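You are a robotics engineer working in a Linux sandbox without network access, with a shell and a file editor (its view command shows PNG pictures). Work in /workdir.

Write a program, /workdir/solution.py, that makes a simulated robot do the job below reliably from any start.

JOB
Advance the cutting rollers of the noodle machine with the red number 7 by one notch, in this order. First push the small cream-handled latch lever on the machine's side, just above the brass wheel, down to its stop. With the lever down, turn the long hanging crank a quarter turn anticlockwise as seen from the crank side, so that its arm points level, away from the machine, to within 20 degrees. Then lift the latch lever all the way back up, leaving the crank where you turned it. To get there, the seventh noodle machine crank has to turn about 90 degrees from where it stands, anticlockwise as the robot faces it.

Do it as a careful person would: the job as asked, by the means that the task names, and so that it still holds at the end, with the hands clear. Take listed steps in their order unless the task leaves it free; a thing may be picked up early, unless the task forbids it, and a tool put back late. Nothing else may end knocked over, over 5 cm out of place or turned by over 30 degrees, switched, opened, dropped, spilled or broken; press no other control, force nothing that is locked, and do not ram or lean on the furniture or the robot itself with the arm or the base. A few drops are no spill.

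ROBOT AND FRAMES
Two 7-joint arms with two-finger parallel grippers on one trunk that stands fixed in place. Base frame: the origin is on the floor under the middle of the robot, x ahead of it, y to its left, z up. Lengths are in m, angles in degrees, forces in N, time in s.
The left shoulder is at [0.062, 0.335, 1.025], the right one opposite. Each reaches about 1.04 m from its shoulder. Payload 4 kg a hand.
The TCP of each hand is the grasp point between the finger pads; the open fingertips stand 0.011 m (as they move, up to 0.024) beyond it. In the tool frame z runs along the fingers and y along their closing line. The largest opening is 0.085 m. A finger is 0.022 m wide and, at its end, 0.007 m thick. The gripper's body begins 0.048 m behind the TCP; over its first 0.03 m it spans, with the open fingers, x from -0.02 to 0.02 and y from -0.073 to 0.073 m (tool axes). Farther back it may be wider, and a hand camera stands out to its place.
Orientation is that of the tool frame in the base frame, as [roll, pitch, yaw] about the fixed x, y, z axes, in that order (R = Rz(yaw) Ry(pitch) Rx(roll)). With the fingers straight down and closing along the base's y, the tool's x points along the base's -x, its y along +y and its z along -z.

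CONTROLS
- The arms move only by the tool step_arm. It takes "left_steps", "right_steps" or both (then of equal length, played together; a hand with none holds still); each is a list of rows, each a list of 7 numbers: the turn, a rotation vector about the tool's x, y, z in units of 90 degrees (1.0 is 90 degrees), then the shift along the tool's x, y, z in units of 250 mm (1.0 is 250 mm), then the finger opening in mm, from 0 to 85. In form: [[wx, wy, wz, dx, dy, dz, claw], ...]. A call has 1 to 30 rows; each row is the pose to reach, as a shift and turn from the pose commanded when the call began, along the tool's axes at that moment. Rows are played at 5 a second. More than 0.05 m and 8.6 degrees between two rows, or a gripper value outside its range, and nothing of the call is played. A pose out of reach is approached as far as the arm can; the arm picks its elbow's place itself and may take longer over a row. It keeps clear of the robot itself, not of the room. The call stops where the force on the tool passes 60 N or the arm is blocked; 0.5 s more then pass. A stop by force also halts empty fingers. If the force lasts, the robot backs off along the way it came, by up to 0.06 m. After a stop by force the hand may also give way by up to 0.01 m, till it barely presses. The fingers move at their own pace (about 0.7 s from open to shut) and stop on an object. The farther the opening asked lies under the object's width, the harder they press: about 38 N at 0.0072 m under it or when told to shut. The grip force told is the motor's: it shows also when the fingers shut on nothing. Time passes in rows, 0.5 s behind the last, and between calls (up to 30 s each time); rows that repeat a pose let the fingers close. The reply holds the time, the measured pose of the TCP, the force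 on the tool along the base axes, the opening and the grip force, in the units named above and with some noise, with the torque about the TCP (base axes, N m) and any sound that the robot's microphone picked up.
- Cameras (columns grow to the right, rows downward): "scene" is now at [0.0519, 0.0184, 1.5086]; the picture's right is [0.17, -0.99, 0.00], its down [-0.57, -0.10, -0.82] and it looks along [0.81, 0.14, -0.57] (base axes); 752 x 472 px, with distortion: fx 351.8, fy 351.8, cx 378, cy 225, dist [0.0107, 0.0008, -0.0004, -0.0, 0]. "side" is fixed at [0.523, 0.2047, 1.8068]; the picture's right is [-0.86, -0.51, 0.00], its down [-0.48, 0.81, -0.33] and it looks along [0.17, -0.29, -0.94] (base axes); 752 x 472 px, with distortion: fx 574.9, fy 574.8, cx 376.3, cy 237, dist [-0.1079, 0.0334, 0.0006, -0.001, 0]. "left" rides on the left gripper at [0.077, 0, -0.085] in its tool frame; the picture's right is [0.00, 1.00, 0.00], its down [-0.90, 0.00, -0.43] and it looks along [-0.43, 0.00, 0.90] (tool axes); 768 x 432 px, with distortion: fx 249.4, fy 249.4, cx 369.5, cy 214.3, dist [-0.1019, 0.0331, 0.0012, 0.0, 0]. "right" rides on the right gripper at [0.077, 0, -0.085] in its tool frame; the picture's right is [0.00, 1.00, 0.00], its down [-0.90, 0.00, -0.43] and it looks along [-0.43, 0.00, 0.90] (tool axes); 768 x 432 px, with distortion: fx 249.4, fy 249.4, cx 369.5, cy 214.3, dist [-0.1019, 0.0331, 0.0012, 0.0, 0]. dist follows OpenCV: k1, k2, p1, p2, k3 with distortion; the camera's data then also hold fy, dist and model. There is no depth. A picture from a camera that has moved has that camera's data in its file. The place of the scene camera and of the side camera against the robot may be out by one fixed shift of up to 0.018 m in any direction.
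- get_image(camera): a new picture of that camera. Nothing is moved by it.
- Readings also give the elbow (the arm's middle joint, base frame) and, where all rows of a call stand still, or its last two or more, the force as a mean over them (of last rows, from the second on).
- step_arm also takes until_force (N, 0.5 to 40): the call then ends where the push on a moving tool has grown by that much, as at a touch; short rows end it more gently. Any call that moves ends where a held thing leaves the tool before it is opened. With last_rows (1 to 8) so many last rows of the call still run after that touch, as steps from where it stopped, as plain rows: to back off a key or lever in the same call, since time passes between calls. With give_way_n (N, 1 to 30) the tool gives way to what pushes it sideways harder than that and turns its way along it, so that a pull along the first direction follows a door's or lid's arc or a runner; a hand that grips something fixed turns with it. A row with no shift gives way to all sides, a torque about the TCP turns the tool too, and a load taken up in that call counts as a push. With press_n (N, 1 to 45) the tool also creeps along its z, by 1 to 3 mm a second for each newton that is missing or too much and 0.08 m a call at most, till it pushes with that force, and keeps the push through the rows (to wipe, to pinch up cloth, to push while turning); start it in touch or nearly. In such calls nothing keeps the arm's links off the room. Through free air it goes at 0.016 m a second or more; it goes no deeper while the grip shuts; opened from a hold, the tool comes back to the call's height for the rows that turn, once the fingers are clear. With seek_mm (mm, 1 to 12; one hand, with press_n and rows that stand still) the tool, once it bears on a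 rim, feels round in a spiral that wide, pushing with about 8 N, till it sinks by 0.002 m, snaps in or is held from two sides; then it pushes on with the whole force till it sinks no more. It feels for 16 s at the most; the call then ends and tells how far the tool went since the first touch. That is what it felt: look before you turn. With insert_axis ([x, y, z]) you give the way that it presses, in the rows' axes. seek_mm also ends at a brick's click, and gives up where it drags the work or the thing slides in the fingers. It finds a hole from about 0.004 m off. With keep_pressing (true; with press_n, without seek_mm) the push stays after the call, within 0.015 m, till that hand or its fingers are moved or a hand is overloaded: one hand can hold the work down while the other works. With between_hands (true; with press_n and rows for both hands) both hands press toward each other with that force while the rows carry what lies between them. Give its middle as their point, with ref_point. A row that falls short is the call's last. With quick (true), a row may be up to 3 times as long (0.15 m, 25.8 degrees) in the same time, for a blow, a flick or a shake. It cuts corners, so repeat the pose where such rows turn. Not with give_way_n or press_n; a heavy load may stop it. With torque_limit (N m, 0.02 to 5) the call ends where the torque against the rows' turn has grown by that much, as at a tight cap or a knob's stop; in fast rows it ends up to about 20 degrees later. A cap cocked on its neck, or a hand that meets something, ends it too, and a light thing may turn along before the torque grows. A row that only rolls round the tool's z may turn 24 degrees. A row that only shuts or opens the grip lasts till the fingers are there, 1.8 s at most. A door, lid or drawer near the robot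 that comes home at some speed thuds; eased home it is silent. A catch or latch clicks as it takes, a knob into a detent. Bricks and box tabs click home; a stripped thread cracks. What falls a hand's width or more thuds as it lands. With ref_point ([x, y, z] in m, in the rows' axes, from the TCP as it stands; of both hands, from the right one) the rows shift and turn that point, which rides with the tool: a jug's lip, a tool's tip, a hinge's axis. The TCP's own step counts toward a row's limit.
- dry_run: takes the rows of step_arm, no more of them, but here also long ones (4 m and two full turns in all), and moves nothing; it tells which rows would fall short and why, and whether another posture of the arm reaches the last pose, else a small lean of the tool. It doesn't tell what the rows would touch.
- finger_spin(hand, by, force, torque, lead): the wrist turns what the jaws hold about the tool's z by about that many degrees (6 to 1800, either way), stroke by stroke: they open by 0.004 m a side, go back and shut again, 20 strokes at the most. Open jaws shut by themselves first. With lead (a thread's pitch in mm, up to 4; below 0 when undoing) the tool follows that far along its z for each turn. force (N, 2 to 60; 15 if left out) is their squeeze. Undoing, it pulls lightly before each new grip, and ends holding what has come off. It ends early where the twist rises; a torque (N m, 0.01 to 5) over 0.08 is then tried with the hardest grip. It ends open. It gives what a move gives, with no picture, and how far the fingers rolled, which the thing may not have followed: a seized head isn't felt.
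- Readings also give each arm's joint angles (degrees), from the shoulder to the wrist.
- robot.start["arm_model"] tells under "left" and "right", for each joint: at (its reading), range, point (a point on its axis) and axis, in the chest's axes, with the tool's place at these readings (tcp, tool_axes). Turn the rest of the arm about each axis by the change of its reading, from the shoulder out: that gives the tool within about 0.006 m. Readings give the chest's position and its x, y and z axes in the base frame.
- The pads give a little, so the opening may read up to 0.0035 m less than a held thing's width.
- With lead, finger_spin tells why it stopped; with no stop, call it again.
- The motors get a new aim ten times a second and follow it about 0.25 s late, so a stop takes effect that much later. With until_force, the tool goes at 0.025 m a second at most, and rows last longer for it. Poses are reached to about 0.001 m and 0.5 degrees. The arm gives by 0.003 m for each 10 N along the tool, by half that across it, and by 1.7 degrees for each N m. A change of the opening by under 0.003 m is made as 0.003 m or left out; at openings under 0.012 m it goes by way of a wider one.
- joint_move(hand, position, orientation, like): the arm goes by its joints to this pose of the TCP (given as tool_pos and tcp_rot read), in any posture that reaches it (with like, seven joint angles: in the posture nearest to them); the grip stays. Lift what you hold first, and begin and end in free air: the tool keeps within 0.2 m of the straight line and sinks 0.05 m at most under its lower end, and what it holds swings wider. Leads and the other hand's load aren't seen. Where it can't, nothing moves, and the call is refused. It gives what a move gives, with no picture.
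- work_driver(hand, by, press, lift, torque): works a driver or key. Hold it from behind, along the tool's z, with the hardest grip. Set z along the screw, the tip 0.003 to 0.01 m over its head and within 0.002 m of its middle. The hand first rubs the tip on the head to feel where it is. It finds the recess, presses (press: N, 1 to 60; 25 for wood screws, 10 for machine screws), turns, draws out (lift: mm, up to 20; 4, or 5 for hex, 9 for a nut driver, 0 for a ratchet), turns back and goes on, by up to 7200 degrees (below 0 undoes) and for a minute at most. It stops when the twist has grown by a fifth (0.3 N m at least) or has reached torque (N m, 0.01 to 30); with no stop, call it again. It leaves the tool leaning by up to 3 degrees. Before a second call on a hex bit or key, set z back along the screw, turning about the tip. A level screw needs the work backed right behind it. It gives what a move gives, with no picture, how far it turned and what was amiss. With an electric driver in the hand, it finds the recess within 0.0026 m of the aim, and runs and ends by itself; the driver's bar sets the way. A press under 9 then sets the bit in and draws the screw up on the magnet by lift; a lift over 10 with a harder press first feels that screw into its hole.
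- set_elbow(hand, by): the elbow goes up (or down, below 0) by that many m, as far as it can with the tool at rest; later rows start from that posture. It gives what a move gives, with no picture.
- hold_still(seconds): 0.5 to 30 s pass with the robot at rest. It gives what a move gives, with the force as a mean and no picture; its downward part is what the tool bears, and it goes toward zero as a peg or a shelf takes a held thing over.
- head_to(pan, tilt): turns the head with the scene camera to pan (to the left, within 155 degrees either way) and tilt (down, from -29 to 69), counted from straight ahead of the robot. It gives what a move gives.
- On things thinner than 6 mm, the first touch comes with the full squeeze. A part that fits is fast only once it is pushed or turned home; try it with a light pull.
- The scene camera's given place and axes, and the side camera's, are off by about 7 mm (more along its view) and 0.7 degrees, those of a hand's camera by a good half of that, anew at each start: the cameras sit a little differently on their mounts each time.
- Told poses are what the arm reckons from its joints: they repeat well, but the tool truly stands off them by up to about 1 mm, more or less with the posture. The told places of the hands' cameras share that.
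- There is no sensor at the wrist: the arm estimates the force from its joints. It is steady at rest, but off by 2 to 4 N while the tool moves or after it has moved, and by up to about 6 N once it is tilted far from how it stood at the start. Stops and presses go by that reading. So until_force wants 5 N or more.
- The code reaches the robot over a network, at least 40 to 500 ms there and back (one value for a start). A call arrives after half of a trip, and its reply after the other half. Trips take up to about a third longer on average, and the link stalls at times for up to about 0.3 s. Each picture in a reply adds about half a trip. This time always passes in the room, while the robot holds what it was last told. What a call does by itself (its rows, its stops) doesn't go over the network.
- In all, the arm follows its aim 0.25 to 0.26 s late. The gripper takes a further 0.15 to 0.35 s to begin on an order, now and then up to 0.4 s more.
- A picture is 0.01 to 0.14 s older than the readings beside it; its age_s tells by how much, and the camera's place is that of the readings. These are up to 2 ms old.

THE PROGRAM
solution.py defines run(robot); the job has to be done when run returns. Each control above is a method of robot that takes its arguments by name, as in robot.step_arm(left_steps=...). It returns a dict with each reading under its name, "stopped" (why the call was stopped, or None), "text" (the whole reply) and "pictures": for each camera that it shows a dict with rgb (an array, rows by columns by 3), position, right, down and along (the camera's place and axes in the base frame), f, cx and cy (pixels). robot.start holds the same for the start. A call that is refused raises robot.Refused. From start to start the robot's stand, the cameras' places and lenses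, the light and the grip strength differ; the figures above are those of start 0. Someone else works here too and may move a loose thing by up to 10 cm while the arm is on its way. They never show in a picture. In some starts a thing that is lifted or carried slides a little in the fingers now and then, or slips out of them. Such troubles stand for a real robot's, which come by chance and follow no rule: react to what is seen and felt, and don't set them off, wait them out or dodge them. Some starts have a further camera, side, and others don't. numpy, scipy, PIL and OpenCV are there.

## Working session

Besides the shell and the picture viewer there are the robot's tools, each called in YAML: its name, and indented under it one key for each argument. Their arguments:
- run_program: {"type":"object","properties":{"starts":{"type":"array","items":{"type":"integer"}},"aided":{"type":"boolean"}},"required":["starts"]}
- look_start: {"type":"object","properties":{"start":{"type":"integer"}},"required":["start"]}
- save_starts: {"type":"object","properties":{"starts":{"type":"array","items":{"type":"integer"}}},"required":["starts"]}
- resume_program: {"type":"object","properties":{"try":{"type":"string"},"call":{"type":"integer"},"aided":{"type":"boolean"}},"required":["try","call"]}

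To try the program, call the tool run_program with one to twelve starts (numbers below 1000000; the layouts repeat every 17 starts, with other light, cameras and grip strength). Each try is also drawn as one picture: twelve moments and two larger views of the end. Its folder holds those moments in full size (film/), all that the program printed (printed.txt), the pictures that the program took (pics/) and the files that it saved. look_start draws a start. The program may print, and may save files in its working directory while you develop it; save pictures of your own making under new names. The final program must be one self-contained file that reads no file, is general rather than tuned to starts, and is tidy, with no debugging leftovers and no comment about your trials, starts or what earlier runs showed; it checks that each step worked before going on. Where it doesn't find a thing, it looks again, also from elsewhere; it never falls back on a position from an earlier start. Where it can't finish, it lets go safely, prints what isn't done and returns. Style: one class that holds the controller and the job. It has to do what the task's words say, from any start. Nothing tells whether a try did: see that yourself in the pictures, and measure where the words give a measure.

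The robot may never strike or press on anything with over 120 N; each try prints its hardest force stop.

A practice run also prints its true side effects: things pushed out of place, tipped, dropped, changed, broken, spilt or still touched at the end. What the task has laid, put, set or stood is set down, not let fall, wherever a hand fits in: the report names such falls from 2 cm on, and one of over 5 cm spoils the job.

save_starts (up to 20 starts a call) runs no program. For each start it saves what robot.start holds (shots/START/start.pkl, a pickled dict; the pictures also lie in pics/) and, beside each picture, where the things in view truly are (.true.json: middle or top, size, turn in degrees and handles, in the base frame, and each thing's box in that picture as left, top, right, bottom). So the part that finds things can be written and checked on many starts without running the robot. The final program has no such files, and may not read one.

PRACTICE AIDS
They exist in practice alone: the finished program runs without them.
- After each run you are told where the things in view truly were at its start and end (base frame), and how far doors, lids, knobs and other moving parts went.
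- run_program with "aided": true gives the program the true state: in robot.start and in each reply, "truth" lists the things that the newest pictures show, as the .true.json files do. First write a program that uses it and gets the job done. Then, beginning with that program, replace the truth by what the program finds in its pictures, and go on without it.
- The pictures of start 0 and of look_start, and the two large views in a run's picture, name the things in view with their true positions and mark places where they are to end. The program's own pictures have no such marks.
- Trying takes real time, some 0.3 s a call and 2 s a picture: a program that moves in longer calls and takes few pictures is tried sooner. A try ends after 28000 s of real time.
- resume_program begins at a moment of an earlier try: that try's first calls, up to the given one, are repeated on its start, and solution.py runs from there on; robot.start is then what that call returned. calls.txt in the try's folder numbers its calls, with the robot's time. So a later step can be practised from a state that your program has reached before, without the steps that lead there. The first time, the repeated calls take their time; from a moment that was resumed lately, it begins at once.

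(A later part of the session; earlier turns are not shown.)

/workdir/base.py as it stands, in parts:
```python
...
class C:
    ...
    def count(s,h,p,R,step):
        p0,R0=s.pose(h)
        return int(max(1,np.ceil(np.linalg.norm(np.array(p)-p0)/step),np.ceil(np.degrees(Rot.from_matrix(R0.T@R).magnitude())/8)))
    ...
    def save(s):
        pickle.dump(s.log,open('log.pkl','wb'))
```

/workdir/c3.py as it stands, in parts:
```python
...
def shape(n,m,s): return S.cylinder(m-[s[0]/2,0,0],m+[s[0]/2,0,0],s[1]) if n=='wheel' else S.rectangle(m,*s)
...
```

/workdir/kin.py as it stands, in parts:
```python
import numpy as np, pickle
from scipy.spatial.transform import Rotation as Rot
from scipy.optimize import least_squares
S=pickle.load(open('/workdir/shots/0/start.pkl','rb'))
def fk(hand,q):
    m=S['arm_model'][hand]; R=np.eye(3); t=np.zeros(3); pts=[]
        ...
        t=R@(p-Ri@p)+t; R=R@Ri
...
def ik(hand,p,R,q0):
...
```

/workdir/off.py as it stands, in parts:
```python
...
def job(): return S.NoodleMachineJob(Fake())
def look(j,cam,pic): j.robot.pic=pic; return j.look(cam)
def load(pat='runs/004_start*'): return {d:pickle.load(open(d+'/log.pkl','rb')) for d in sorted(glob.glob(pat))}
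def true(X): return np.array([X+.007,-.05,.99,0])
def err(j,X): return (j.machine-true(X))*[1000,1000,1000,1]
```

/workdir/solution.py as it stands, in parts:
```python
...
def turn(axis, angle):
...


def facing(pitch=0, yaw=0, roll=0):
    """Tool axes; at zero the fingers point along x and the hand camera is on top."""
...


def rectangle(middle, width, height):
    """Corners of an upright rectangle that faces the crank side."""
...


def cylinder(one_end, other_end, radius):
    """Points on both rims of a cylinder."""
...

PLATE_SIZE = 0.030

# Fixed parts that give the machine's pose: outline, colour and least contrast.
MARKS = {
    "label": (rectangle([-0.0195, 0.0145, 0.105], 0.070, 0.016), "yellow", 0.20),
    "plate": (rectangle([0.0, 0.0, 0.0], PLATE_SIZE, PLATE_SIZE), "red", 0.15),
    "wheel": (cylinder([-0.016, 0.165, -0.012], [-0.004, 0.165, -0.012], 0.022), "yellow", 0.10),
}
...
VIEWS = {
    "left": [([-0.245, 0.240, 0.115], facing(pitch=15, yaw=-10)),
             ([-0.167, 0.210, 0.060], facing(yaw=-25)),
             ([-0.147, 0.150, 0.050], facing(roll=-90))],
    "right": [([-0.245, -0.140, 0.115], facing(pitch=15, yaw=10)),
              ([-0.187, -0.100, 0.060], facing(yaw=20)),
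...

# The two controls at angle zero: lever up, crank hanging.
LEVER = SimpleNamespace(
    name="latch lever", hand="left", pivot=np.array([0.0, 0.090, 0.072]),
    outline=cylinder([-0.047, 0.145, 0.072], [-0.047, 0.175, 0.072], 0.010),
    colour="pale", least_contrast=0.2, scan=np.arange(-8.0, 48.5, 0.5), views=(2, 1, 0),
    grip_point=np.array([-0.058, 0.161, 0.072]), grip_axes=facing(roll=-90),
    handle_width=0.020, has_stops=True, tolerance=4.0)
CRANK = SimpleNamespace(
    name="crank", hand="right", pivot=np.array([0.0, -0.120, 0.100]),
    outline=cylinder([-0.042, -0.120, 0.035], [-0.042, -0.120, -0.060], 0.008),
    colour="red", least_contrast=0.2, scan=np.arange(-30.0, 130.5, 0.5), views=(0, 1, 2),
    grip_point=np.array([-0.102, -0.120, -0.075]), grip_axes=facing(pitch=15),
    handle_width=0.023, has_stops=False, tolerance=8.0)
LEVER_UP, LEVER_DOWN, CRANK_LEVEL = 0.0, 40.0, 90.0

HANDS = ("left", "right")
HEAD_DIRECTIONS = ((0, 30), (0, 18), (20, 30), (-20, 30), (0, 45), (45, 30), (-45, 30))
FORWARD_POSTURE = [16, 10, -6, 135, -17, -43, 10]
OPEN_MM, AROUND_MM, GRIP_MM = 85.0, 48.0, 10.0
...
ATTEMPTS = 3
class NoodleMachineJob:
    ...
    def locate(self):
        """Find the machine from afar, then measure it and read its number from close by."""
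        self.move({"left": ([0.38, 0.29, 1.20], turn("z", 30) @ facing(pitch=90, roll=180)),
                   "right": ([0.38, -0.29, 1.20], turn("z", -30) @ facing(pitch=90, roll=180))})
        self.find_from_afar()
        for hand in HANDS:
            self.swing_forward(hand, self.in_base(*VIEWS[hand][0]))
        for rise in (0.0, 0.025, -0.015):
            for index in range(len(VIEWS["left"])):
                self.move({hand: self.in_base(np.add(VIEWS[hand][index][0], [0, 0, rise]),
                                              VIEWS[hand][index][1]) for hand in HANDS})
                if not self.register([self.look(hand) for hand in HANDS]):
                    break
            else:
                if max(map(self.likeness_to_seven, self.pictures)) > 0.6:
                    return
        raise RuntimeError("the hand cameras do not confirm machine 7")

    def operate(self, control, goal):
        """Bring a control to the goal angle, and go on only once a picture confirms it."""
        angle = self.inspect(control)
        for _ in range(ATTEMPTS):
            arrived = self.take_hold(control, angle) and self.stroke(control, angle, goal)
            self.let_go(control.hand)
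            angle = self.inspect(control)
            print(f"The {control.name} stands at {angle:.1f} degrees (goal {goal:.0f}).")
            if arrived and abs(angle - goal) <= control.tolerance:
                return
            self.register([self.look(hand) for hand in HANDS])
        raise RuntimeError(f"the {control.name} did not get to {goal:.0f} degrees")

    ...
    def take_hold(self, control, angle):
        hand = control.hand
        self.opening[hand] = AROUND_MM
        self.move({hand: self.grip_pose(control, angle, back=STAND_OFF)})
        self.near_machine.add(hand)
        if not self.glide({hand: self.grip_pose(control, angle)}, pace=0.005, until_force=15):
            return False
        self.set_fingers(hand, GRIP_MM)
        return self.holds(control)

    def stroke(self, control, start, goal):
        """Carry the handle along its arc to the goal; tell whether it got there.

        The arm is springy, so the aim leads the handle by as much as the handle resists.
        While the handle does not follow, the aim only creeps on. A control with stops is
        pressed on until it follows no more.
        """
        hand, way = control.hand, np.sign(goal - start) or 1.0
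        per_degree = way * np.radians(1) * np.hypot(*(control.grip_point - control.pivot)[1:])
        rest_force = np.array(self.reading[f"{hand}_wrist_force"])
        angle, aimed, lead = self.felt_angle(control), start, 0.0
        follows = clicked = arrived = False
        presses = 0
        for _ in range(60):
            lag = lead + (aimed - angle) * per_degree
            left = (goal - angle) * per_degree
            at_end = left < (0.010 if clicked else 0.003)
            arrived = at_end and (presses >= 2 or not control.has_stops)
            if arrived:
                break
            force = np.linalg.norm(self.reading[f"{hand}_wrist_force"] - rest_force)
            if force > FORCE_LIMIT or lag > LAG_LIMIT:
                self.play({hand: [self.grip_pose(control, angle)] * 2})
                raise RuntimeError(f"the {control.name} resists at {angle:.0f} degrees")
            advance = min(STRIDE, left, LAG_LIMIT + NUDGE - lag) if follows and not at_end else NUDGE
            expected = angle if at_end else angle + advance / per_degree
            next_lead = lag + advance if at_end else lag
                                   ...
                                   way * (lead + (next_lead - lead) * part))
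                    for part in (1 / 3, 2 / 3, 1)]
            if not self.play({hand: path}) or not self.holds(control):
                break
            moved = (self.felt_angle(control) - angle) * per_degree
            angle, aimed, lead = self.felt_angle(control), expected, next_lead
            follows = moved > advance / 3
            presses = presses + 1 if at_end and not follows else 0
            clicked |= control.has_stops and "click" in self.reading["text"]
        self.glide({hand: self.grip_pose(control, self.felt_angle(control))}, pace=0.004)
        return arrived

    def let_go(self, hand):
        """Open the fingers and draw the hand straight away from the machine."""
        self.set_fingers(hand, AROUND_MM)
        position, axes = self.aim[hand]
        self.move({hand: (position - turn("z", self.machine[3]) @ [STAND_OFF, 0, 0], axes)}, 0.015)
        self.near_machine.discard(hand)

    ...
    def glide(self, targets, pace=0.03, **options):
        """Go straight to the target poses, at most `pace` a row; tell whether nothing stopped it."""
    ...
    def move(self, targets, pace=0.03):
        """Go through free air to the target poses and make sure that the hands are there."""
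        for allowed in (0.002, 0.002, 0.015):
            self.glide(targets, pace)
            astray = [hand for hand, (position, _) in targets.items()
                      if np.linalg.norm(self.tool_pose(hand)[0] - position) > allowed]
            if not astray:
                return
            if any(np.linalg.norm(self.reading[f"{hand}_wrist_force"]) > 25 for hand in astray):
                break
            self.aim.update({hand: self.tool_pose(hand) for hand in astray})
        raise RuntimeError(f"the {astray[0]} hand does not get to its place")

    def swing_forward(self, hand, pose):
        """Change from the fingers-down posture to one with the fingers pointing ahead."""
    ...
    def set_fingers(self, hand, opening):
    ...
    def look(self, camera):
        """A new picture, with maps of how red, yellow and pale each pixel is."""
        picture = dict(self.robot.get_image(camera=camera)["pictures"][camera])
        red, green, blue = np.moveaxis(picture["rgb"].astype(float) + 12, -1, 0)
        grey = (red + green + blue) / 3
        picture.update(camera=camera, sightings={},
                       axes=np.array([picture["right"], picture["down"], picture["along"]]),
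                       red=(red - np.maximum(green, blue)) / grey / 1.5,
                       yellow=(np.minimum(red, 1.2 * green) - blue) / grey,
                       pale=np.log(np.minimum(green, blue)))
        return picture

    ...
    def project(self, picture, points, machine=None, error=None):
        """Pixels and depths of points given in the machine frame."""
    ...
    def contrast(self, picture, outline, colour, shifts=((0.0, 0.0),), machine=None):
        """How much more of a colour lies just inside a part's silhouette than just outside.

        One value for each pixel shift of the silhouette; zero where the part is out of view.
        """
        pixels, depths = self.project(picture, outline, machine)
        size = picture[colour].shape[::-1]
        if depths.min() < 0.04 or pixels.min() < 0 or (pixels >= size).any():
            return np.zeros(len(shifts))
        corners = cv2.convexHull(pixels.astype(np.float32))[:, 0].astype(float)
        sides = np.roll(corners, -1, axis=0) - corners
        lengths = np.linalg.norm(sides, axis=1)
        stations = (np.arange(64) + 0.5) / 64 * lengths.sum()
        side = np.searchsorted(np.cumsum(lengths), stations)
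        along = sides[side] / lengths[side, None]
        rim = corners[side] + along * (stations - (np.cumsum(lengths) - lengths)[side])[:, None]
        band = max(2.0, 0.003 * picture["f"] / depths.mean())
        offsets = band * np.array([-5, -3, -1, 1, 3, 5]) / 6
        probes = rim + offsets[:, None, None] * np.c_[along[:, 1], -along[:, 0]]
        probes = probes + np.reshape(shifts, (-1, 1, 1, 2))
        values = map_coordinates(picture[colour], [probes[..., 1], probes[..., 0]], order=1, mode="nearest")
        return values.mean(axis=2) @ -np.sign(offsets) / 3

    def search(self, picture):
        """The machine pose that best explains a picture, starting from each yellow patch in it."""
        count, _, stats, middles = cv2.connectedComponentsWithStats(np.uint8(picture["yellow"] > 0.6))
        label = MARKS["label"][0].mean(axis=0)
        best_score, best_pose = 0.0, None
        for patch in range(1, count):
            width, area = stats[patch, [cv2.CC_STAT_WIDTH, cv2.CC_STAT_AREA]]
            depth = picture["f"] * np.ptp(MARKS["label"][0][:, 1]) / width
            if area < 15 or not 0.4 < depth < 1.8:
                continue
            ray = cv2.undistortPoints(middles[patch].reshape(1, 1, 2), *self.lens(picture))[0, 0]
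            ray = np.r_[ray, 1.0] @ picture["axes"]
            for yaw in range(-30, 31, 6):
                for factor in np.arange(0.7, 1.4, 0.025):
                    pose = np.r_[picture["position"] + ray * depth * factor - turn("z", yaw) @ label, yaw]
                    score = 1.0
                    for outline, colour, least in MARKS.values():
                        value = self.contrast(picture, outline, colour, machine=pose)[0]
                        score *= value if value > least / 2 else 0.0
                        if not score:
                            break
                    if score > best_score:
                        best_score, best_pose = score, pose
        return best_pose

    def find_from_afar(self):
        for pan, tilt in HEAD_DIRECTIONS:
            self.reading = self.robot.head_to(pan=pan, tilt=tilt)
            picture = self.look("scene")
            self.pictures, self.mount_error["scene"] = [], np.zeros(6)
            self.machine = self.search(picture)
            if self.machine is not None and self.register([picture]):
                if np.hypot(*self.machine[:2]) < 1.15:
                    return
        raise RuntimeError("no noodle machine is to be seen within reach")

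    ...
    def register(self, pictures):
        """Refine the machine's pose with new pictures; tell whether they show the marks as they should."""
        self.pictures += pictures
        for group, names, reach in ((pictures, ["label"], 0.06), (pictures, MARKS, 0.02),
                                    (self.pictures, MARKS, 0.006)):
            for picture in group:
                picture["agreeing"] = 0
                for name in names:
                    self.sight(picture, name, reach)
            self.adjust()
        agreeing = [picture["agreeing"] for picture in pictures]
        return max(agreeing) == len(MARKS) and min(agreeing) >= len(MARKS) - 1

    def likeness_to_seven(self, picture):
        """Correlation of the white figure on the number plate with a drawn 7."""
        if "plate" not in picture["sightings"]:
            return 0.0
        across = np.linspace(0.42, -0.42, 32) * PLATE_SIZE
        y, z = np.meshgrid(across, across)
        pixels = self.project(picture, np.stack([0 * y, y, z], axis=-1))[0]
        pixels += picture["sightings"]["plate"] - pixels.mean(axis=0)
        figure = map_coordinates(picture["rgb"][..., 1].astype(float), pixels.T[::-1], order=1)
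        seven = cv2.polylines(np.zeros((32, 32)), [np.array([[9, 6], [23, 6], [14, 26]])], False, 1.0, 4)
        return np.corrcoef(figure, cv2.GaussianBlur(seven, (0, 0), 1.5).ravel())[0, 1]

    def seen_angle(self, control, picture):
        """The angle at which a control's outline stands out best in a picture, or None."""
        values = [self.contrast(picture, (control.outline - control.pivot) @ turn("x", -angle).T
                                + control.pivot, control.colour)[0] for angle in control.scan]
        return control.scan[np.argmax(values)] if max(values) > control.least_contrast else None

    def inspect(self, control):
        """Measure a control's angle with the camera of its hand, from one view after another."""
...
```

View /workdir/tmp/a.png

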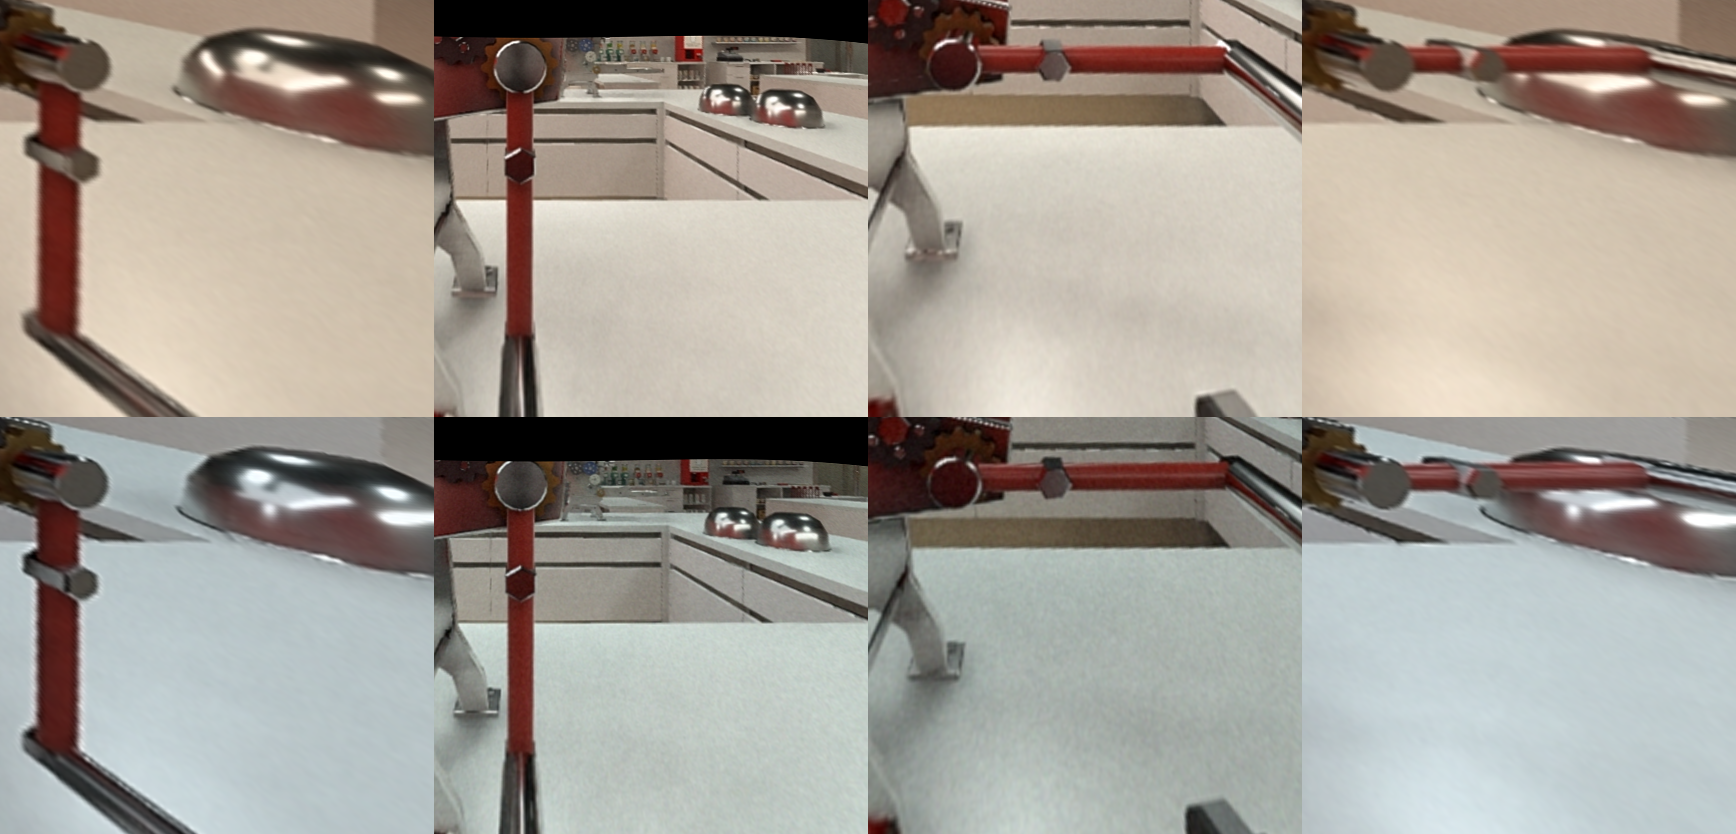

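```bash
cd /workdir; python3 - <<'E'
s=open('solution.py').read()
s=s.replace("PLATE_SIZE = 0.030","PLATE_SIZE = 0.029")
s=s.replace("rectangle([-0.0195, 0.0145, 0.105], 0.070, 0.016)","rectangle([-0.0195, 0.0145, 0.105], 0.068, 0.0155)")
s=s.replace("cylinder([-0.016, 0.165, -0.012], [-0.004, 0.165, -0.012], 0.022)","cylinder([-0.009, 0.1655, -0.012], [-0.001, 0.1655, -0.012], 0.026)")
s=s.replace("cylinder([-0.042, -0.120, 0.035], [-0.042, -0.120, -0.060], 0.008)","cylinder([-0.028, -0.120, 0.020], [-0.028, -0.120, -0.055], 0.0075)")
open('solution.py','w').write(s)
E
cat > t2.py <<'E'
from off import *
from scipy.ndimage import map_coordinates
import inspect
src=inspect.getsource(S.NoodleMachineJob.contrast).replace("return values.mean(axis=2) @ -np.sign(offsets) / 3","return values[0]")
import textwrap; ns=dict(vars(S)); exec(textwrap.dedent(src),ns); raw=ns['contrast']
figs=[]; J=[]
for d,(X,log) in load().items():
    j=job(); P={(t,c):look(j,c,p) for t,c,p,*_ in log}; j.P=P; J.append(j)
    j.machine=j.search(P['v0','scene']); j.register([P['v0','scene']]); o=[err(j,X)]
    for v in('v1','v2','v3'):
        assert j.register([P[v,'left'],P[v,'right']]); o.append(err(j,X))
    print(*o, [None if (a:=j.seen_angle(S.CRANK,P[k])) is None else float(a) for k in P if k[1]!='left'])
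c=S.LEVER
M={'mean':lambda v:(v[:3].mean(0)-v[3:].mean(0)).mean(),
   'capped':lambda v:np.clip(v[:3].mean(0)-v[3:].mean(0),-.3,.3).mean(),
   'mean-std':lambda v:(v[:3].mean(0)-v[3:].mean(0)).mean()-v[:2].std(),
   'abs-std':lambda v:np.clip(abs(v[:3].mean(0)-v[3:].mean(0)),0,.5).mean()-v[:2].std()}
for t,a0 in (('v1',0),('v2',0),('v3',0),('v4',40),('v5',40),('v6',0)):
    V=[[raw(j,j.P[t,'left'],(c.outline-c.pivot)@S.turn('x',-a).T+c.pivot,'pale') for a in c.scan] for j in J]
    for n,m in M.items():
        s=np.array([[m(v) for v in vv] for vv in V]); near=abs(c.scan-a0)<6
        print(t,n.ljust(9),c.scan[s.argmax(1)],s[:,near].max(1),s[:,~near].max(1))
for j in J:
    row=[]
    for p in j.pictures:
        a=np.linspace(.5,-.5,32)*S.PLATE_SIZE; y,z=np.meshgrid(a,a); px=j.project(p,np.stack([0*y,y,z],-1))[0]; px+=p['sightings']['plate']-px.mean(0)
        row.append(map_coordinates(p['rgb'][...,1].astype(float),px.T[::-1],order=1).reshape(32,32))
    figs.append(row)
figs=np.array(figs); np.save('figs.npy',figs)
m=figs[:,3:].mean((0,1)); print('\n'.join(''.join('#' if v>(m.max()+np.median(m))/2 else '.' for v in r) for r in m[3:29]))
E
python3 t2.py; fc-list | head -5; python3 -c "import matplotlib; print(matplotlib.get_data_path())"
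```

```text
[ 1.8  -0.33 -7.9  -2.11] [-0.84  1.16 -1.22 -0.1 ] [-0.01  0.31 -0.57 -0.08] [ 0.57 -0.4   0.26 -0.12] [1.5, 0.5, 0.5, 0.5, 1.5, 91.5, 91.5, 90.5, 91.5]
[19.26 16.02  0.74  1.54] [ 4.74  0.19 -4.83  0.2 ] [ 2.43  0.13 -2.36  0.07] [ 2.26  0.47 -0.75  0.01] [1.0, 0.0, 0.5, 0.5, 1.0, 89.5, 91.0, 90.0, 91.0]
[-11.4   -8.14 -12.97  -0.12] [ 5.13 -0.24 -2.41 -0.06] [-0.11 -0.74 -0.35 -0.3 ] [-0.16 -1.08 -1.11 -0.28] [-0.5, 0.5, 0.5, 0.5, -0.5, 91.5, 91.0, 90.5, 91.0]
[ -5.19  24.27 -21.35  -0.03] [-0.1  -3.45  0.9  -0.45] [ 1.36 -3.47  0.24 -0.25] [ 1.27 -2.01  0.45 -0.17] [1.0, 0.0, 0.5, 0.5, 1.0, 91.5, 92.0, 90.5, 92.0]
[-16.38  -6.94   6.75   0.08] [ 0.39  1.12  0.74 -0.18] [ 0.15  1.11 -0.34 -0.05] [ 0.37 -0.32 -0.02 -0.13] [2.0, 0.5, 0.5, 0.5, 2.0, 91.0, 92.0, 90.0, 92.0]
[  7.06  15.17 -12.09  -2.46] [ 1.4   1.02 -0.83 -0.42] [ 0.47  0.75  0.43 -0.18] [ 0.01  0.04 -0.43 -0.16] [1.5, 0.5, 0.5, 0.5, 1.5, 91.5, 91.5, 89.5, 91.5]
v1 mean      [-0.5  0.   0.  -0.5 -0.5 -0.5] [0.69 0.66 0.75 0.73 0.7  0.73] [0.09 0.08 0.08 0.1  0.12 0.15]
v1 capped    [ 1.   0.5  0.5  1.   0.5 -1.5] [0.27 0.27 0.28 0.27 0.26 0.25] [0.06 0.05 0.06 0.06 0.07 0.1 ]
v1 mean-std  [-0.5 -0.5  0.  -0.5 -0.5 -1. ] [0.43 0.35 0.52 0.43 0.4  0.45] [-0.12 -0.15 -0.1  -0.13 -0.14 -0.09]
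v1 abs-std   [ 0.5  0.5  0.5 -1.  -1.  -1. ] [0.14 0.09 0.2  0.11 0.09 0.13] [-0.01 -0.02  0.03  0.    0.01 -0.02]
v2 mean      [ 0.   0.  -0.5  0.   0.   0. ] [0.53 0.5  0.56 0.55 0.57 0.61] [0.21 0.2  0.2  0.21 0.2  0.23]
v2 capped    [1.  1.5 1.  1.  1.  1.5] [0.2  0.24 0.21 0.19 0.2  0.22] [0.11 0.1  0.09 0.1  0.1  0.11]
v2 mean-std  [ 0.   0.5 -0.5  0.   0.   0. ] [0.24 0.16 0.33 0.27 0.3  0.38] [-0.17 -0.14 -0.16 -0.16 -0.16 -0.15]
v2 abs-std   [0.5 1.5 0.  0.5 0.  0. ] [0.09 0.04 0.13 0.08 0.09 0.15] [-0.06 -0.06 -0.03 -0.06 -0.01 -0.03]
v3 mean      [ 0.   0.   0.   0.   0.  -0.5] [0.72 0.75 0.83 0.75 0.79 0.78] [0.15 0.13 0.16 0.13 0.14 0.17]
v3 capped    [ 0.5  0.5 -1.   0.5  0.5  0.5] [0.28 0.27 0.29 0.27 0.27 0.28] [0.08 0.06 0.09 0.06 0.08 0.07]
v3 mean-std  [0. 0. 0. 0. 0. 0.] [0.52 0.57 0.7  0.59 0.6  0.62] [-0.2  -0.27 -0.26 -0.23 -0.24 -0.21]
v3 abs-std   [0.5 0.5 0.5 0.5 0.5 0.5] [0.25 0.27 0.33 0.28 0.26 0.3 ] [-0.1  -0.16 -0.15 -0.12 -0.13 -0.13]
v4 mean      [40.  40.  40.  39.5 40.  40. ] [0.45 0.49 0.57 0.53 0.52 0.53] [0.15 0.14 0.14 0.17 0.18 0.12]
v4 capped    [40.  40.  40.5 40.  40.5 40. ] [0.26 0.26 0.26 0.26 0.26 0.26] [0.12 0.11 0.08 0.08 0.08 0.09]
v4 mean-std  [40.  40.  40.  39.5 40.  40. ] [0.25 0.26 0.37 0.36 0.34 0.35] [-0.07 -0.06 -0.07  0.04  0.02 -0.04]
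v4 abs-std   [40.  40.  40.5 40.  40.  40. ] [0.17 0.16 0.2  0.23 0.21 0.22] [-0.05 -0.07 -0.04 -0.02 -0.02 -0.01]
v5 mean      [39.  39.  39.  39.  39.5 39.5] [0.82 0.76 0.97 0.8  0.78 0.9 ] [0.23 0.21 0.24 0.27 0.23 0.25]
v5 capped    [40.  39.5 40.  39.5 40.  40. ] [0.29 0.29 0.29 0.29 0.3  0.3 ] [0.12 0.12 0.08 0.12 0.12 0.1 ]
v5 mean-std  [39.  39.  39.  39.  39.5 39.5] [0.6  0.49 0.83 0.56 0.57 0.72] [-0.06 -0.11 -0.23 -0.25 -0.17 -0.24]
v5 abs-std   [38.5 38.5 39.  38.5 39.  39. ] [0.25 0.17 0.35 0.2  0.24 0.3 ] [-0.04 -0.07 -0.13 -0.18 -0.11 -0.2 ]
v6 mean      [ 0.   0.   0.  -0.5  0.   0. ] [0.76 0.79 0.82 0.72 0.83 0.84] [0.08 0.09 0.09 0.08 0.08 0.11]
v6 capped    [ 0.5  0.  -1.  -0.5  0.   0. ] [0.27 0.27 0.27 0.27 0.29 0.29] [0.05 0.06 0.07 0.06 0.06 0.07]
v6 mean-std  [0. 0. 0. 0. 0. 0.] [0.59 0.61 0.61 0.51 0.69 0.67] [-0.19 -0.22 -0.13 -0.16 -0.13 -0.18]
v6 abs-std   [ 0.5  0.  -1.   0.   0.   0. ] [0.23 0.22 0.21 0.21 0.3  0.27] [-0.05 -0.09 -0.08 -0.08 -0.06 -0.08]
..........###########...........
........###############.........
........###############.........
........###############.........
................#######.........
..................#####.........
.................#####..........
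.................####...........
................#####...........
...............#####............
...............#####............
..............#####.............
..............#####.............
.............#####..............
.............#####..............
.............####...............
............#####...............
............#####...............
............#####...............
...........#####................
...........#####................
............####................
.............##.................
................................
................................
................................bash: fc-list: command not found
Traceback (most recent call last):
  File "<string>", line 1, in <module>
    import matplotlib; print(matplotlib.get_data_path())
    ^^^^^^^^^^^^^^^^^
ModuleNotFoundError: No module named 'matplotlib'
```

```bash
cd /workdir; python3 - <<'E'
s=open('solution.py').read()
def rep(a,b):
    global s
    assert s.count(a)==1,(s.count(a),a); s=s.replace(a,b)
rep('''# The two controls at angle zero: lever up, crank hanging.
''','''LEVER_UP, LEVER_DOWN, CRANK_LEVEL = 0.0, 40.0, 90.0

# The two controls at angle zero: lever up, crank hanging.
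''')
rep('''tolerance=8.0)
LEVER_UP, LEVER_DOWN, CRANK_LEVEL = 0.0, 40.0, 90.0
''','''tolerance=8.0)
''')
rep('colour="pale", least_contrast=0.2,','colour="pale", least_contrast=0.32,')
rep('colour="red", least_contrast=0.2,','colour="red", least_contrast=0.15,')
rep('handle_width=0.020, has_stops=True','handle_width=0.020, stops=(LEVER_UP, LEVER_DOWN)')
rep('handle_width=0.023, has_stops=False','handle_width=0.023, stops=()')
rep('''        hand, way = control.hand, np.sign(goal - start) or 1.0
''','''        hand = control.hand
        way = 1.0 if goal > np.mean(control.stops or start) else -1.0
''')
rep('''            at_end = left < (0.010 if clicked else 0.003)
            arrived = at_end and (presses >= 2 or not control.has_stops)
''','''            at_end = left < (0.008 if control.stops else 0.002)
            arrived = at_end and (not control.stops or presses >= (2 if clicked else 5))
''')
rep('''clicked |= control.has_stops and "click" in self.reading["text"]''','''clicked |= left < 0.025 and "click" in self.reading["text"]''')
rep('''        pressed on until it follows no more.
''','''        pressed on until it follows no more, and more firmly if it has not clicked home.
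''')
rep('''            self.glide(targets, pace)
            astray''','''            if not self.glide(targets, pace):
                raise RuntimeError(f"a move was stopped: {self.reading['stopped']}")
            astray''')
rep('''            if any(np.linalg.norm(self.reading[f"{hand}_wrist_force"]) > 25 for hand in astray):
                break
''','''            if any(np.linalg.norm(self.reading[f"{hand}_wrist_force"]) > 20 for hand in astray):
                break
''')
rep('''        self.set_fingers(hand, AROUND_MM)
        position, axes''','''        for _ in range(ATTEMPTS):
            self.set_fingers(hand, AROUND_MM)
            if self.reading[f"{hand}_gripper_width"] * 1000 > AROUND_MM - 8:
                break
        else:
            raise RuntimeError(f"the {hand} fingers do not open")
        position, axes''')
rep('''    def find_from_afar(self):
        for pan, tilt in HEAD_DIRECTIONS:
            self.reading = self.robot.head_to(pan=pan, tilt=tilt)
            picture = self.look("scene")
            self.pictures, self.mount_error["scene"] = [], np.zeros(6)
            self.machine = self.search(picture)
            if self.machine is not None and self.register([picture]):
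                if np.hypot(*self.machine[:2]) < 1.15:
                    return
''','''    def distant_pictures(self):
        """One picture after another, first with the head and then with each hand."""
        for pan, tilt in HEAD_DIRECTIONS:
            self.reading = self.robot.head_to(pan=pan, tilt=tilt)
            yield self.look("scene")
        for hand, side in zip(HANDS, (1, -1)):
            self.swing_forward(hand, (np.array([0.52, 0.18 * side, 1.16]), facing(pitch=20)))
            yield self.look(hand)

    def find_from_afar(self):
        for picture in self.distant_pictures():
            self.machine = self.search(picture)
            if self.machine is not None and np.hypot(*self.machine[:2]) < 1.15 and self.register([picture]):
                return
''')
rep("not 0.4 < depth < 1.8","not 0.25 < depth < 1.8")
rep('''        """Refine the machine's pose with new pictures; tell whether they show the marks as they should."""
        self.pictures += pictures
''','''        """Refine the machine's pose with new pictures, if they show the marks as they should."""
        before = self.machine, self.mount_error, self.pictures
        self.pictures = self.pictures + pictures
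''')
rep('''        return max(agreeing) == len(MARKS) and min(agreeing) >= len(MARKS) - 1
''','''        if max(agreeing) == len(MARKS) and min(agreeing) >= len(MARKS) - 1:
            return True
        self.machine, self.mount_error, self.pictures = before
        return False
''')
rep("np.linspace(0.42, -0.42, 32)","np.linspace(0.45, -0.45, 32)")
rep("[[9, 6], [23, 6], [14, 26]]","[[9, 4], [21, 4], [16, 14], [13, 24]]")
rep('''        values = [self.contrast(picture, (control.outline - control.pivot) @ turn("x", -angle).T
                                + control.pivot, control.colour)[0] for angle in control.scan]
        return''','''        arm = control.outline - control.pivot
        outward = arm.mean(axis=0) * [0, 1, 1] / np.hypot(*arm.mean(axis=0)[1:])
        values = [max(self.contrast(picture, (arm + slack * outward) @ turn("x", -angle).T + control.pivot,
                                    control.colour)[0] for slack in (-0.002, 0.0, 0.002))
                  for angle in control.scan]
        return''')
open('solution.py','w').write(s)
E
cat > t3.py <<'E'
from off import *
import json,sys
from PIL import Image, ImageDraw, ImageFont
figs=np.load('figs.npy'); 
seven=cv2.GaussianBlur(cv2.polylines(np.zeros((32,32)),[np.array([[9,4],[21,4],[16,14],[13,24]])],False,1.0,4),(0,0),1.5)
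crop=lambda f:cv2.resize(cv2.resize(f,(320,320))[16:304,16:304],(32,32),interpolation=cv2.INTER_AREA)
print(np.array([[np.corrcoef(crop(f).ravel(),seven.ravel())[0,1] for f in r] for r in figs]))
o=[]
for dgt in '0123456789':
    im=Image.new('L',(400,400)); ImageDraw.Draw(im).text((200,200),dgt,fill=255,font=ImageFont.load_default(280),anchor='mm',stroke_width=9)
    a=np.array(im); ys,xs=np.nonzero(a); a=cv2.resize(a[ys.min():ys.max(),xs.min():xs.max()],(int((xs.max()-xs.min())*220/(ys.max()-ys.min())),220))
    f=np.zeros((320,320)); x0=155-a.shape[1]//2; f[35:255,x0:x0+a.shape[1]]=a
    o.append(np.corrcoef(cv2.GaussianBlur(crop(f),(0,0),1).ravel(),seven.ravel())[0,1])
print(np.array(o))
for d in sorted(glob.glob('shots/*'),key=lambda d:int(d[6:])):
    st=pickle.load(open(d+'/start.pkl','rb')); th=json.load(open(d+'/pics/000_scene.true.json'))['things']
    X=[t['pivot'][0]+(0 if 'lever' in t['name'] else .01) for t in th if t['name'].endswith(('lever','crank'))]
    if not X: continue
    X=X[0]; j=job(); p=look(j,'scene',st['pictures']['scene']); j.machine=j.search(p)
    if j.machine is None: print(d,'none'); continue
    ok=j.register([p]); px=j.project(p,S.MARKS['label'][0].mean(0))[0][0].round().astype(int)
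    print(d,ok,err(j,X).round(0),np.array([j.contrast(p,o,c)[0] for o,c,_ in S.MARKS.values()]),round(np.median(p['yellow'][px[1]-1:px[1]+2,px[0]-6:px[0]+7]),2))
E
python3 t3.py
```

```text
[[0.85 0.95 0.97 0.97 0.97 0.97 0.96]
 [0.91 0.96 0.97 0.97 0.97 0.97 0.96]
 [0.93 0.97 0.97 0.97 0.97 0.97 0.97]
 [0.95 0.97 0.93 0.98 0.96 0.97 0.97]
 [0.89 0.97 0.95 0.97 0.97 0.97 0.97]
 [0.91 0.97 0.97 0.97 0.97 0.97 0.97]]
[0.38 0.62 0.7  0.59 0.48 0.47 0.47 0.93 0.52 0.53]
shots/0 True [ -6. -12. -29.  -3.] [0.34 0.42 0.27] 1.12
shots/1 True [-1. -4.  1. -0.] [0.34 0.5  0.22] 1.03
shots/2 True [23. 12.  2.  1.] [0.3  0.39 0.2 ] 1.11
shots/3 True [ -7.  -1. -12.  -2.] [0.35 0.42 0.26] 1.13
shots/4 True [ -2.  22. -21.   0.] [0.37 0.49 0.22] 1.12
shots/5 True [-15.   3. -10.  -3.] [0.33 0.36 0.2 ] 1.12
shots/6 True [  6.   2. -11.  -0.] [0.31 0.42 0.23] 1.01
shots/7 True [-4. -8.  5. -1.] [0.33 0.46 0.23] 1.17
shots/8 True [  3.  16. -10.   0.] [0.35 0.5  0.25] 1.06
shots/9 True [ -1.  -5. -20.  -2.] [0.32 0.4  0.19] 1.03
shots/10 True [ -2.  17. -12.  -2.] [0.35 0.39 0.22] 1.11
shots/11 True [  5. -16. -11.  -0.] [0.36 0.49 0.28] 1.14
shots/12 True [-11.  11.  -3.  -0.] [0.36 0.48 0.21] 1.1
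shots/13 True [-15.  18.   9.  -1.] [0.34 0.53 0.23] 1.13
shots/14 True [ 9. -3. -9. -2.] [0.34 0.39 0.21] 1.04
shots/15 True [ 33. -17.  -7.   1.] [0.34 0.47 0.23] 1.14
shots/16 True [-5. 13. 13. -2.] [0.32 0.43 0.22] 1.12
```

```bash
cd /workdir; python3 - <<'E'
s=open('solution.py').read()
def rep(a,b):
    global s
    assert s.count(a)==1,(s.count(a),a); s=s.replace(a,b)
rep("self.pictures)) > 0.6:","self.pictures)) > 0.8:")
rep('0.0155), "yellow", 0.20)','0.0155), "yellow", 0.16)')
rep("([-0.245, 0.240, 0.115], facing(pitch=15, yaw=-10))","([-0.235, 0.230, 0.130], facing(pitch=20, yaw=-8))")
rep("([-0.245, -0.140, 0.115], facing(pitch=15, yaw=10))","([-0.235, -0.130, 0.130], facing(pitch=20, yaw=8))")
open('solution.py','w').write(s)
E
python3 -c "
from kin import *
import solution as P, itertools
np.set_printoptions(precision=2,suppress=True,linewidth=200)
for hand in P.HANDS:
  for X in (.807,.907):
    for e in ([0,0,0],[-.04,.025,-.03],[-.04,-.025,-.03]):
        p,R=P.VIEWS[hand][0]; q,er=ik(hand,np.array([X,-.05,.99])+p+e,R,np.array(P.FORWARD_POSTURE,float)); print(hand,X,e,q,round(er,1))
q,er=ik('left',np.array([.52,.18,1.16]),P.facing(pitch=20),np.array(P.FORWARD_POSTURE,float)); print(q,er)
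"
```

```text
left 0.807 [0, 0, 0] [ 19.89   3.46  -6.16 130.81 -37.67 -28.67  28.12] 0.0
left 0.807 [-0.04, 0.025, -0.03] [ 17.45   1.77  -7.   140.86 -27.71 -35.11  17.7 ] 0.0
left 0.807 [-0.04, -0.025, -0.03] [ 25.75   5.19 -10.82 137.14 -45.41 -39.66  28.47] 0.0
left 0.907 [0, 0, 0] [ 18.93  14.44   0.58 116.67 -25.7  -22.83  20.21] 0.0
left 0.907 [-0.04, 0.025, -0.03] [ 13.43  12.84  -3.4  126.83 -16.81 -30.62  12.28] 0.0
left 0.907 [-0.04, -0.025, -0.03] [ 23.04  14.77  -2.49 123.96 -32.39 -32.21  22.71] 0.0
right 0.807 [0, 0, 0] [ 19.88   3.46  -6.16 130.83 -37.65 -28.68  28.1 ] 0.0
right 0.807 [-0.04, 0.025, -0.03] [ 25.75   5.19 -10.82 137.16 -45.4  -39.67  28.45] 0.0
right 0.807 [-0.04, -0.025, -0.03] [ 17.45   1.77  -7.   140.88 -27.69 -35.12  17.68] 0.0
right 0.907 [0, 0, 0] [ 18.91  14.44   0.56 116.69 -25.68 -22.85  20.19] 0.0
right 0.907 [-0.04, 0.025, -0.03] [ 23.03  14.77  -2.49 123.98 -32.37 -32.22  22.69] 0.0
right 0.907 [-0.04, -0.025, -0.03] [ 13.42  12.85  -3.4  126.85 -16.79 -30.64  12.26] 0.0
[ 23.46  -4.18 -16.47 128.68 -78.73 -37.39  58.64] 0.00785853976288002
```

run_program:
  starts: [0,1,2]

```text
start 0: the program ran to its end; ended at 140 s after 88 calls; force stops 0; side effects: none; picture: runs/005_start0/film.png
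truly, at the start (base frame, m): seventh noodle machine slitter lever middle [0.769, 0.085, 1.062], turned to 0.0 degrees (shut 0.0, open 40.0); seventh noodle machine crank middle [0.76, -0.17, 0.988], turned to 0.0 degrees (shut 0.0, open 360.0)
truly, at the end (base frame, m): seventh noodle machine slitter lever middle [0.769, 0.085, 1.062], turned to 0.0 degrees (shut 0.0, open 40.0); seventh noodle machine crank middle [0.76, -0.272, 1.09], turned to 89.9 degrees (shut 0.0, open 360.0); seventh noodle machine idler gear middle [0.797, -0.128, 1.118], turned to 77.3 degrees (shut 0.0, open 360.0); seventh noodle machine crank side gap knob middle [0.842, 0.188, 1.178], turned to 0.0 degrees (shut 0.0, open 180.0); seventh noodle machine feed roller middle [0.892, -0.039, 1.135], turned to -30.0 degrees (shut 0.0, open 360.0); seventh noodle machine slitting roller middle [0.909, 0.076, 1.064], turned to -37.7 degrees (shut 0.0, open 360.0); seventh noodle machine back roller middle [0.905, 0.046, 1.135], turned to 30.0 degrees (shut 0.0, open 360.0); seventh noodle machine gear side gap knob middle [0.958, 0.188, 1.178], turned to 0.0 degrees (shut 0.0, open 180.0)
truly, parts that move: seventh noodle machine slitter lever turns from 0 (shut) to 40 (open) degrees: 0 at the start, 0 to 40 on the way, 0 at the end; seventh noodle machine crank turns from 0 (shut) to 360 (open) degrees: 0 at the start, 0 to 89.9 on the way, 89.9 at the end; seventh noodle machine crank side gap knob turns from 0 (shut) to 180 (open) degrees: 0 at the start, 0 to 0 on the way, 0 at the end; seventh noodle machine slitting roller turns from 0 (shut) to 360 (open) degrees: -0 at the start, -37.7 to -0 on the way, -37.7 at the end; seventh noodle machine back roller turns from 0 (shut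) to 360 (open) degrees: 0 at the start, 0 to 30 on the way, 30 at the end; seventh noodle machine idler gear turns from 0 (shut) to 360 (open) degrees: 0 at the start, 0 to 77.3 on the way, 77.3 at the end; seventh noodle machine feed roller turns from 0 (shut) to 360 (open) degrees: -0 at the start, -30 to -0 on the way, -30 at the end; seventh noodle machine gear side gap knob turns from 0 (shut) to 180 (open) degrees: 0 at the start, 0 to 0 on the way, 0 at the end
The latch lever stands at 40.0 degrees (goal 40).
The crank stands at 90.0 degrees (goal 90).
The latch lever stands at 0.0 degrees (goal 0).
Done: the crank stands level and the latch lever is up again.

start 1: the program ran to its end; ended at 150 s after 87 calls; force stops 0; side effects: none; picture: runs/005_start1/film.png
truly, at the start (base frame, m): seventh noodle machine slitter lever middle [0.869, 0.085, 1.062], turned to 0.0 degrees (shut 0.0, open 40.0); seventh noodle machine crank middle [0.86, -0.17, 0.988], turned to 0.0 degrees (shut 0.0, open 360.0)
truly, at the end (base frame, m): seventh noodle machine slitter lever middle [0.869, 0.085, 1.062], turned to 0.0 degrees (shut 0.0, open 40.0); seventh noodle machine crank middle [0.86, -0.272, 1.09], turned to 89.8 degrees (shut 0.0, open 360.0); seventh noodle machine idler gear middle [0.897, -0.127, 1.118], turned to 77.2 degrees (shut 0.0, open 360.0); seventh noodle machine crank side gap knob middle [0.942, 0.188, 1.178], turned to 0.0 degrees (shut 0.0, open 180.0); seventh noodle machine feed roller middle [0.992, -0.039, 1.135], turned to -29.9 degrees (shut 0.0, open 360.0); seventh noodle machine slitting roller middle [1.009, 0.076, 1.064], turned to -37.7 degrees (shut 0.0, open 360.0); seventh noodle machine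 back roller middle [1.005, 0.046, 1.135], turned to 29.9 degrees (shut 0.0, open 360.0); seventh noodle machine gear side gap knob middle [1.058, 0.188, 1.178], turned to 0.0 degrees (shut 0.0, open 180.0)
truly, parts that move: seventh noodle machine slitter lever turns from 0 (shut) to 40 (open) degrees: 0 at the start, 0 to 40 on the way, 0 at the end; seventh noodle machine crank turns from 0 (shut) to 360 (open) degrees: 0 at the start, 0 to 89.8 on the way, 89.8 at the end; seventh noodle machine crank side gap knob turns from 0 (shut) to 180 (open) degrees: 0 at the start, 0 to 0 on the way, 0 at the end; seventh noodle machine slitting roller turns from 0 (shut) to 360 (open) degrees: -0 at the start, -37.7 to -0 on the way, -37.7 at the end; seventh noodle machine back roller turns from 0 (shut) to 360 (open) degrees: 0 at the start, 0 to 29.9 on the way, 29.9 at the end; seventh noodle machine idler gear turns from 0 (shut) to 360 (open) degrees: 0 at the start, 0 to 77.2 on the way, 77.2 at the end; seventh noodle machine gear side gap knob turns from 0 (shut) to 180 (open) degrees: 0 at the start, 0 to 0 on the way, 0 at the end; seventh noodle machine feed roller turns from 0 (shut) to 360 (open) degrees: -0 at the start, -29.9 to -0 on the way, -29.9 at the end
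The latch lever stands at 40.0 degrees (goal 40).
The crank stands at 90.0 degrees (goal 90).
The latch lever stands at 0.0 degrees (goal 0).
Done: the crank stands level and the latch lever is up again.

start 2: the program ran to its end; ended at 137 s after 89 calls; force stops 0; side effects: none; picture: runs/005_start2/film.png
truly, at the start (base frame, m): seventh noodle machine slitter lever middle [0.819, 0.085, 1.062], turned to 0.0 degrees (shut 0.0, open 40.0); seventh noodle machine crank middle [0.81, -0.17, 0.988], turned to 0.0 degrees (shut 0.0, open 360.0)
truly, at the end (base frame, m): seventh noodle machine slitter lever middle [0.819, 0.085, 1.062], turned to 0.0 degrees (shut 0.0, open 40.0); seventh noodle machine crank middle [0.81, -0.272, 1.09], turned to 90.1 degrees (shut 0.0, open 360.0); seventh noodle machine idler gear middle [0.847, -0.127, 1.118], turned to 77.5 degrees (shut 0.0, open 360.0); seventh noodle machine crank side gap knob middle [0.892, 0.188, 1.178], turned to 0.0 degrees (shut 0.0, open 180.0); seventh noodle machine feed roller middle [0.942, -0.039, 1.135], turned to -30.0 degrees (shut 0.0, open 360.0); seventh noodle machine slitting roller middle [0.959, 0.076, 1.064], turned to -37.8 degrees (shut 0.0, open 360.0); seventh noodle machine back roller middle [0.955, 0.046, 1.135], turned to 30.0 degrees (shut 0.0, open 360.0); seventh noodle machine gear side gap knob middle [1.008, 0.188, 1.178], turned to 0.0 degrees (shut 0.0, open 180.0)
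truly, parts that move: seventh noodle machine slitter lever turns from 0 (shut) to 40 (open) degrees: 0 at the start, 0 to 40 on the way, 0 at the end; seventh noodle machine crank turns from 0 (shut) to 360 (open) degrees: 0 at the start, -0.3 to 90.2 on the way, 90.1 at the end; seventh noodle machine crank side gap knob turns from 0 (shut) to 180 (open) degrees: 0 at the start, 0 to 0 on the way, 0 at the end; seventh noodle machine slitting roller turns from 0 (shut) to 360 (open) degrees: -0 at the start, -37.9 to 0.1 on the way, -37.8 at the end; seventh noodle machine back roller turns from 0 (shut) to 360 (open) degrees: 0 at the start, -0.1 to 30.1 on the way, 30 at the end; seventh noodle machine gear side gap knob turns from 0 (shut) to 180 (open) degrees: 0 at the start, 0 to 0 on the way, 0 at the end; seventh noodle machine feed roller turns from 0 (shut) to 360 (open) degrees: -0 at the start, -30.1 to 0.1 on the way, -30 at the end; seventh noodle machine idler gear turns from 0 (shut) to 360 (open) degrees: 0 at the start, -0.3 to 77.6 on the way, 77.5 at the end
The latch lever stands at 40.0 degrees (goal 40).
The crank stands at 90.0 degrees (goal 90).
The latch lever stands at 0.0 degrees (goal 0).
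Done: the crank stands level and the latch lever is up again.
```

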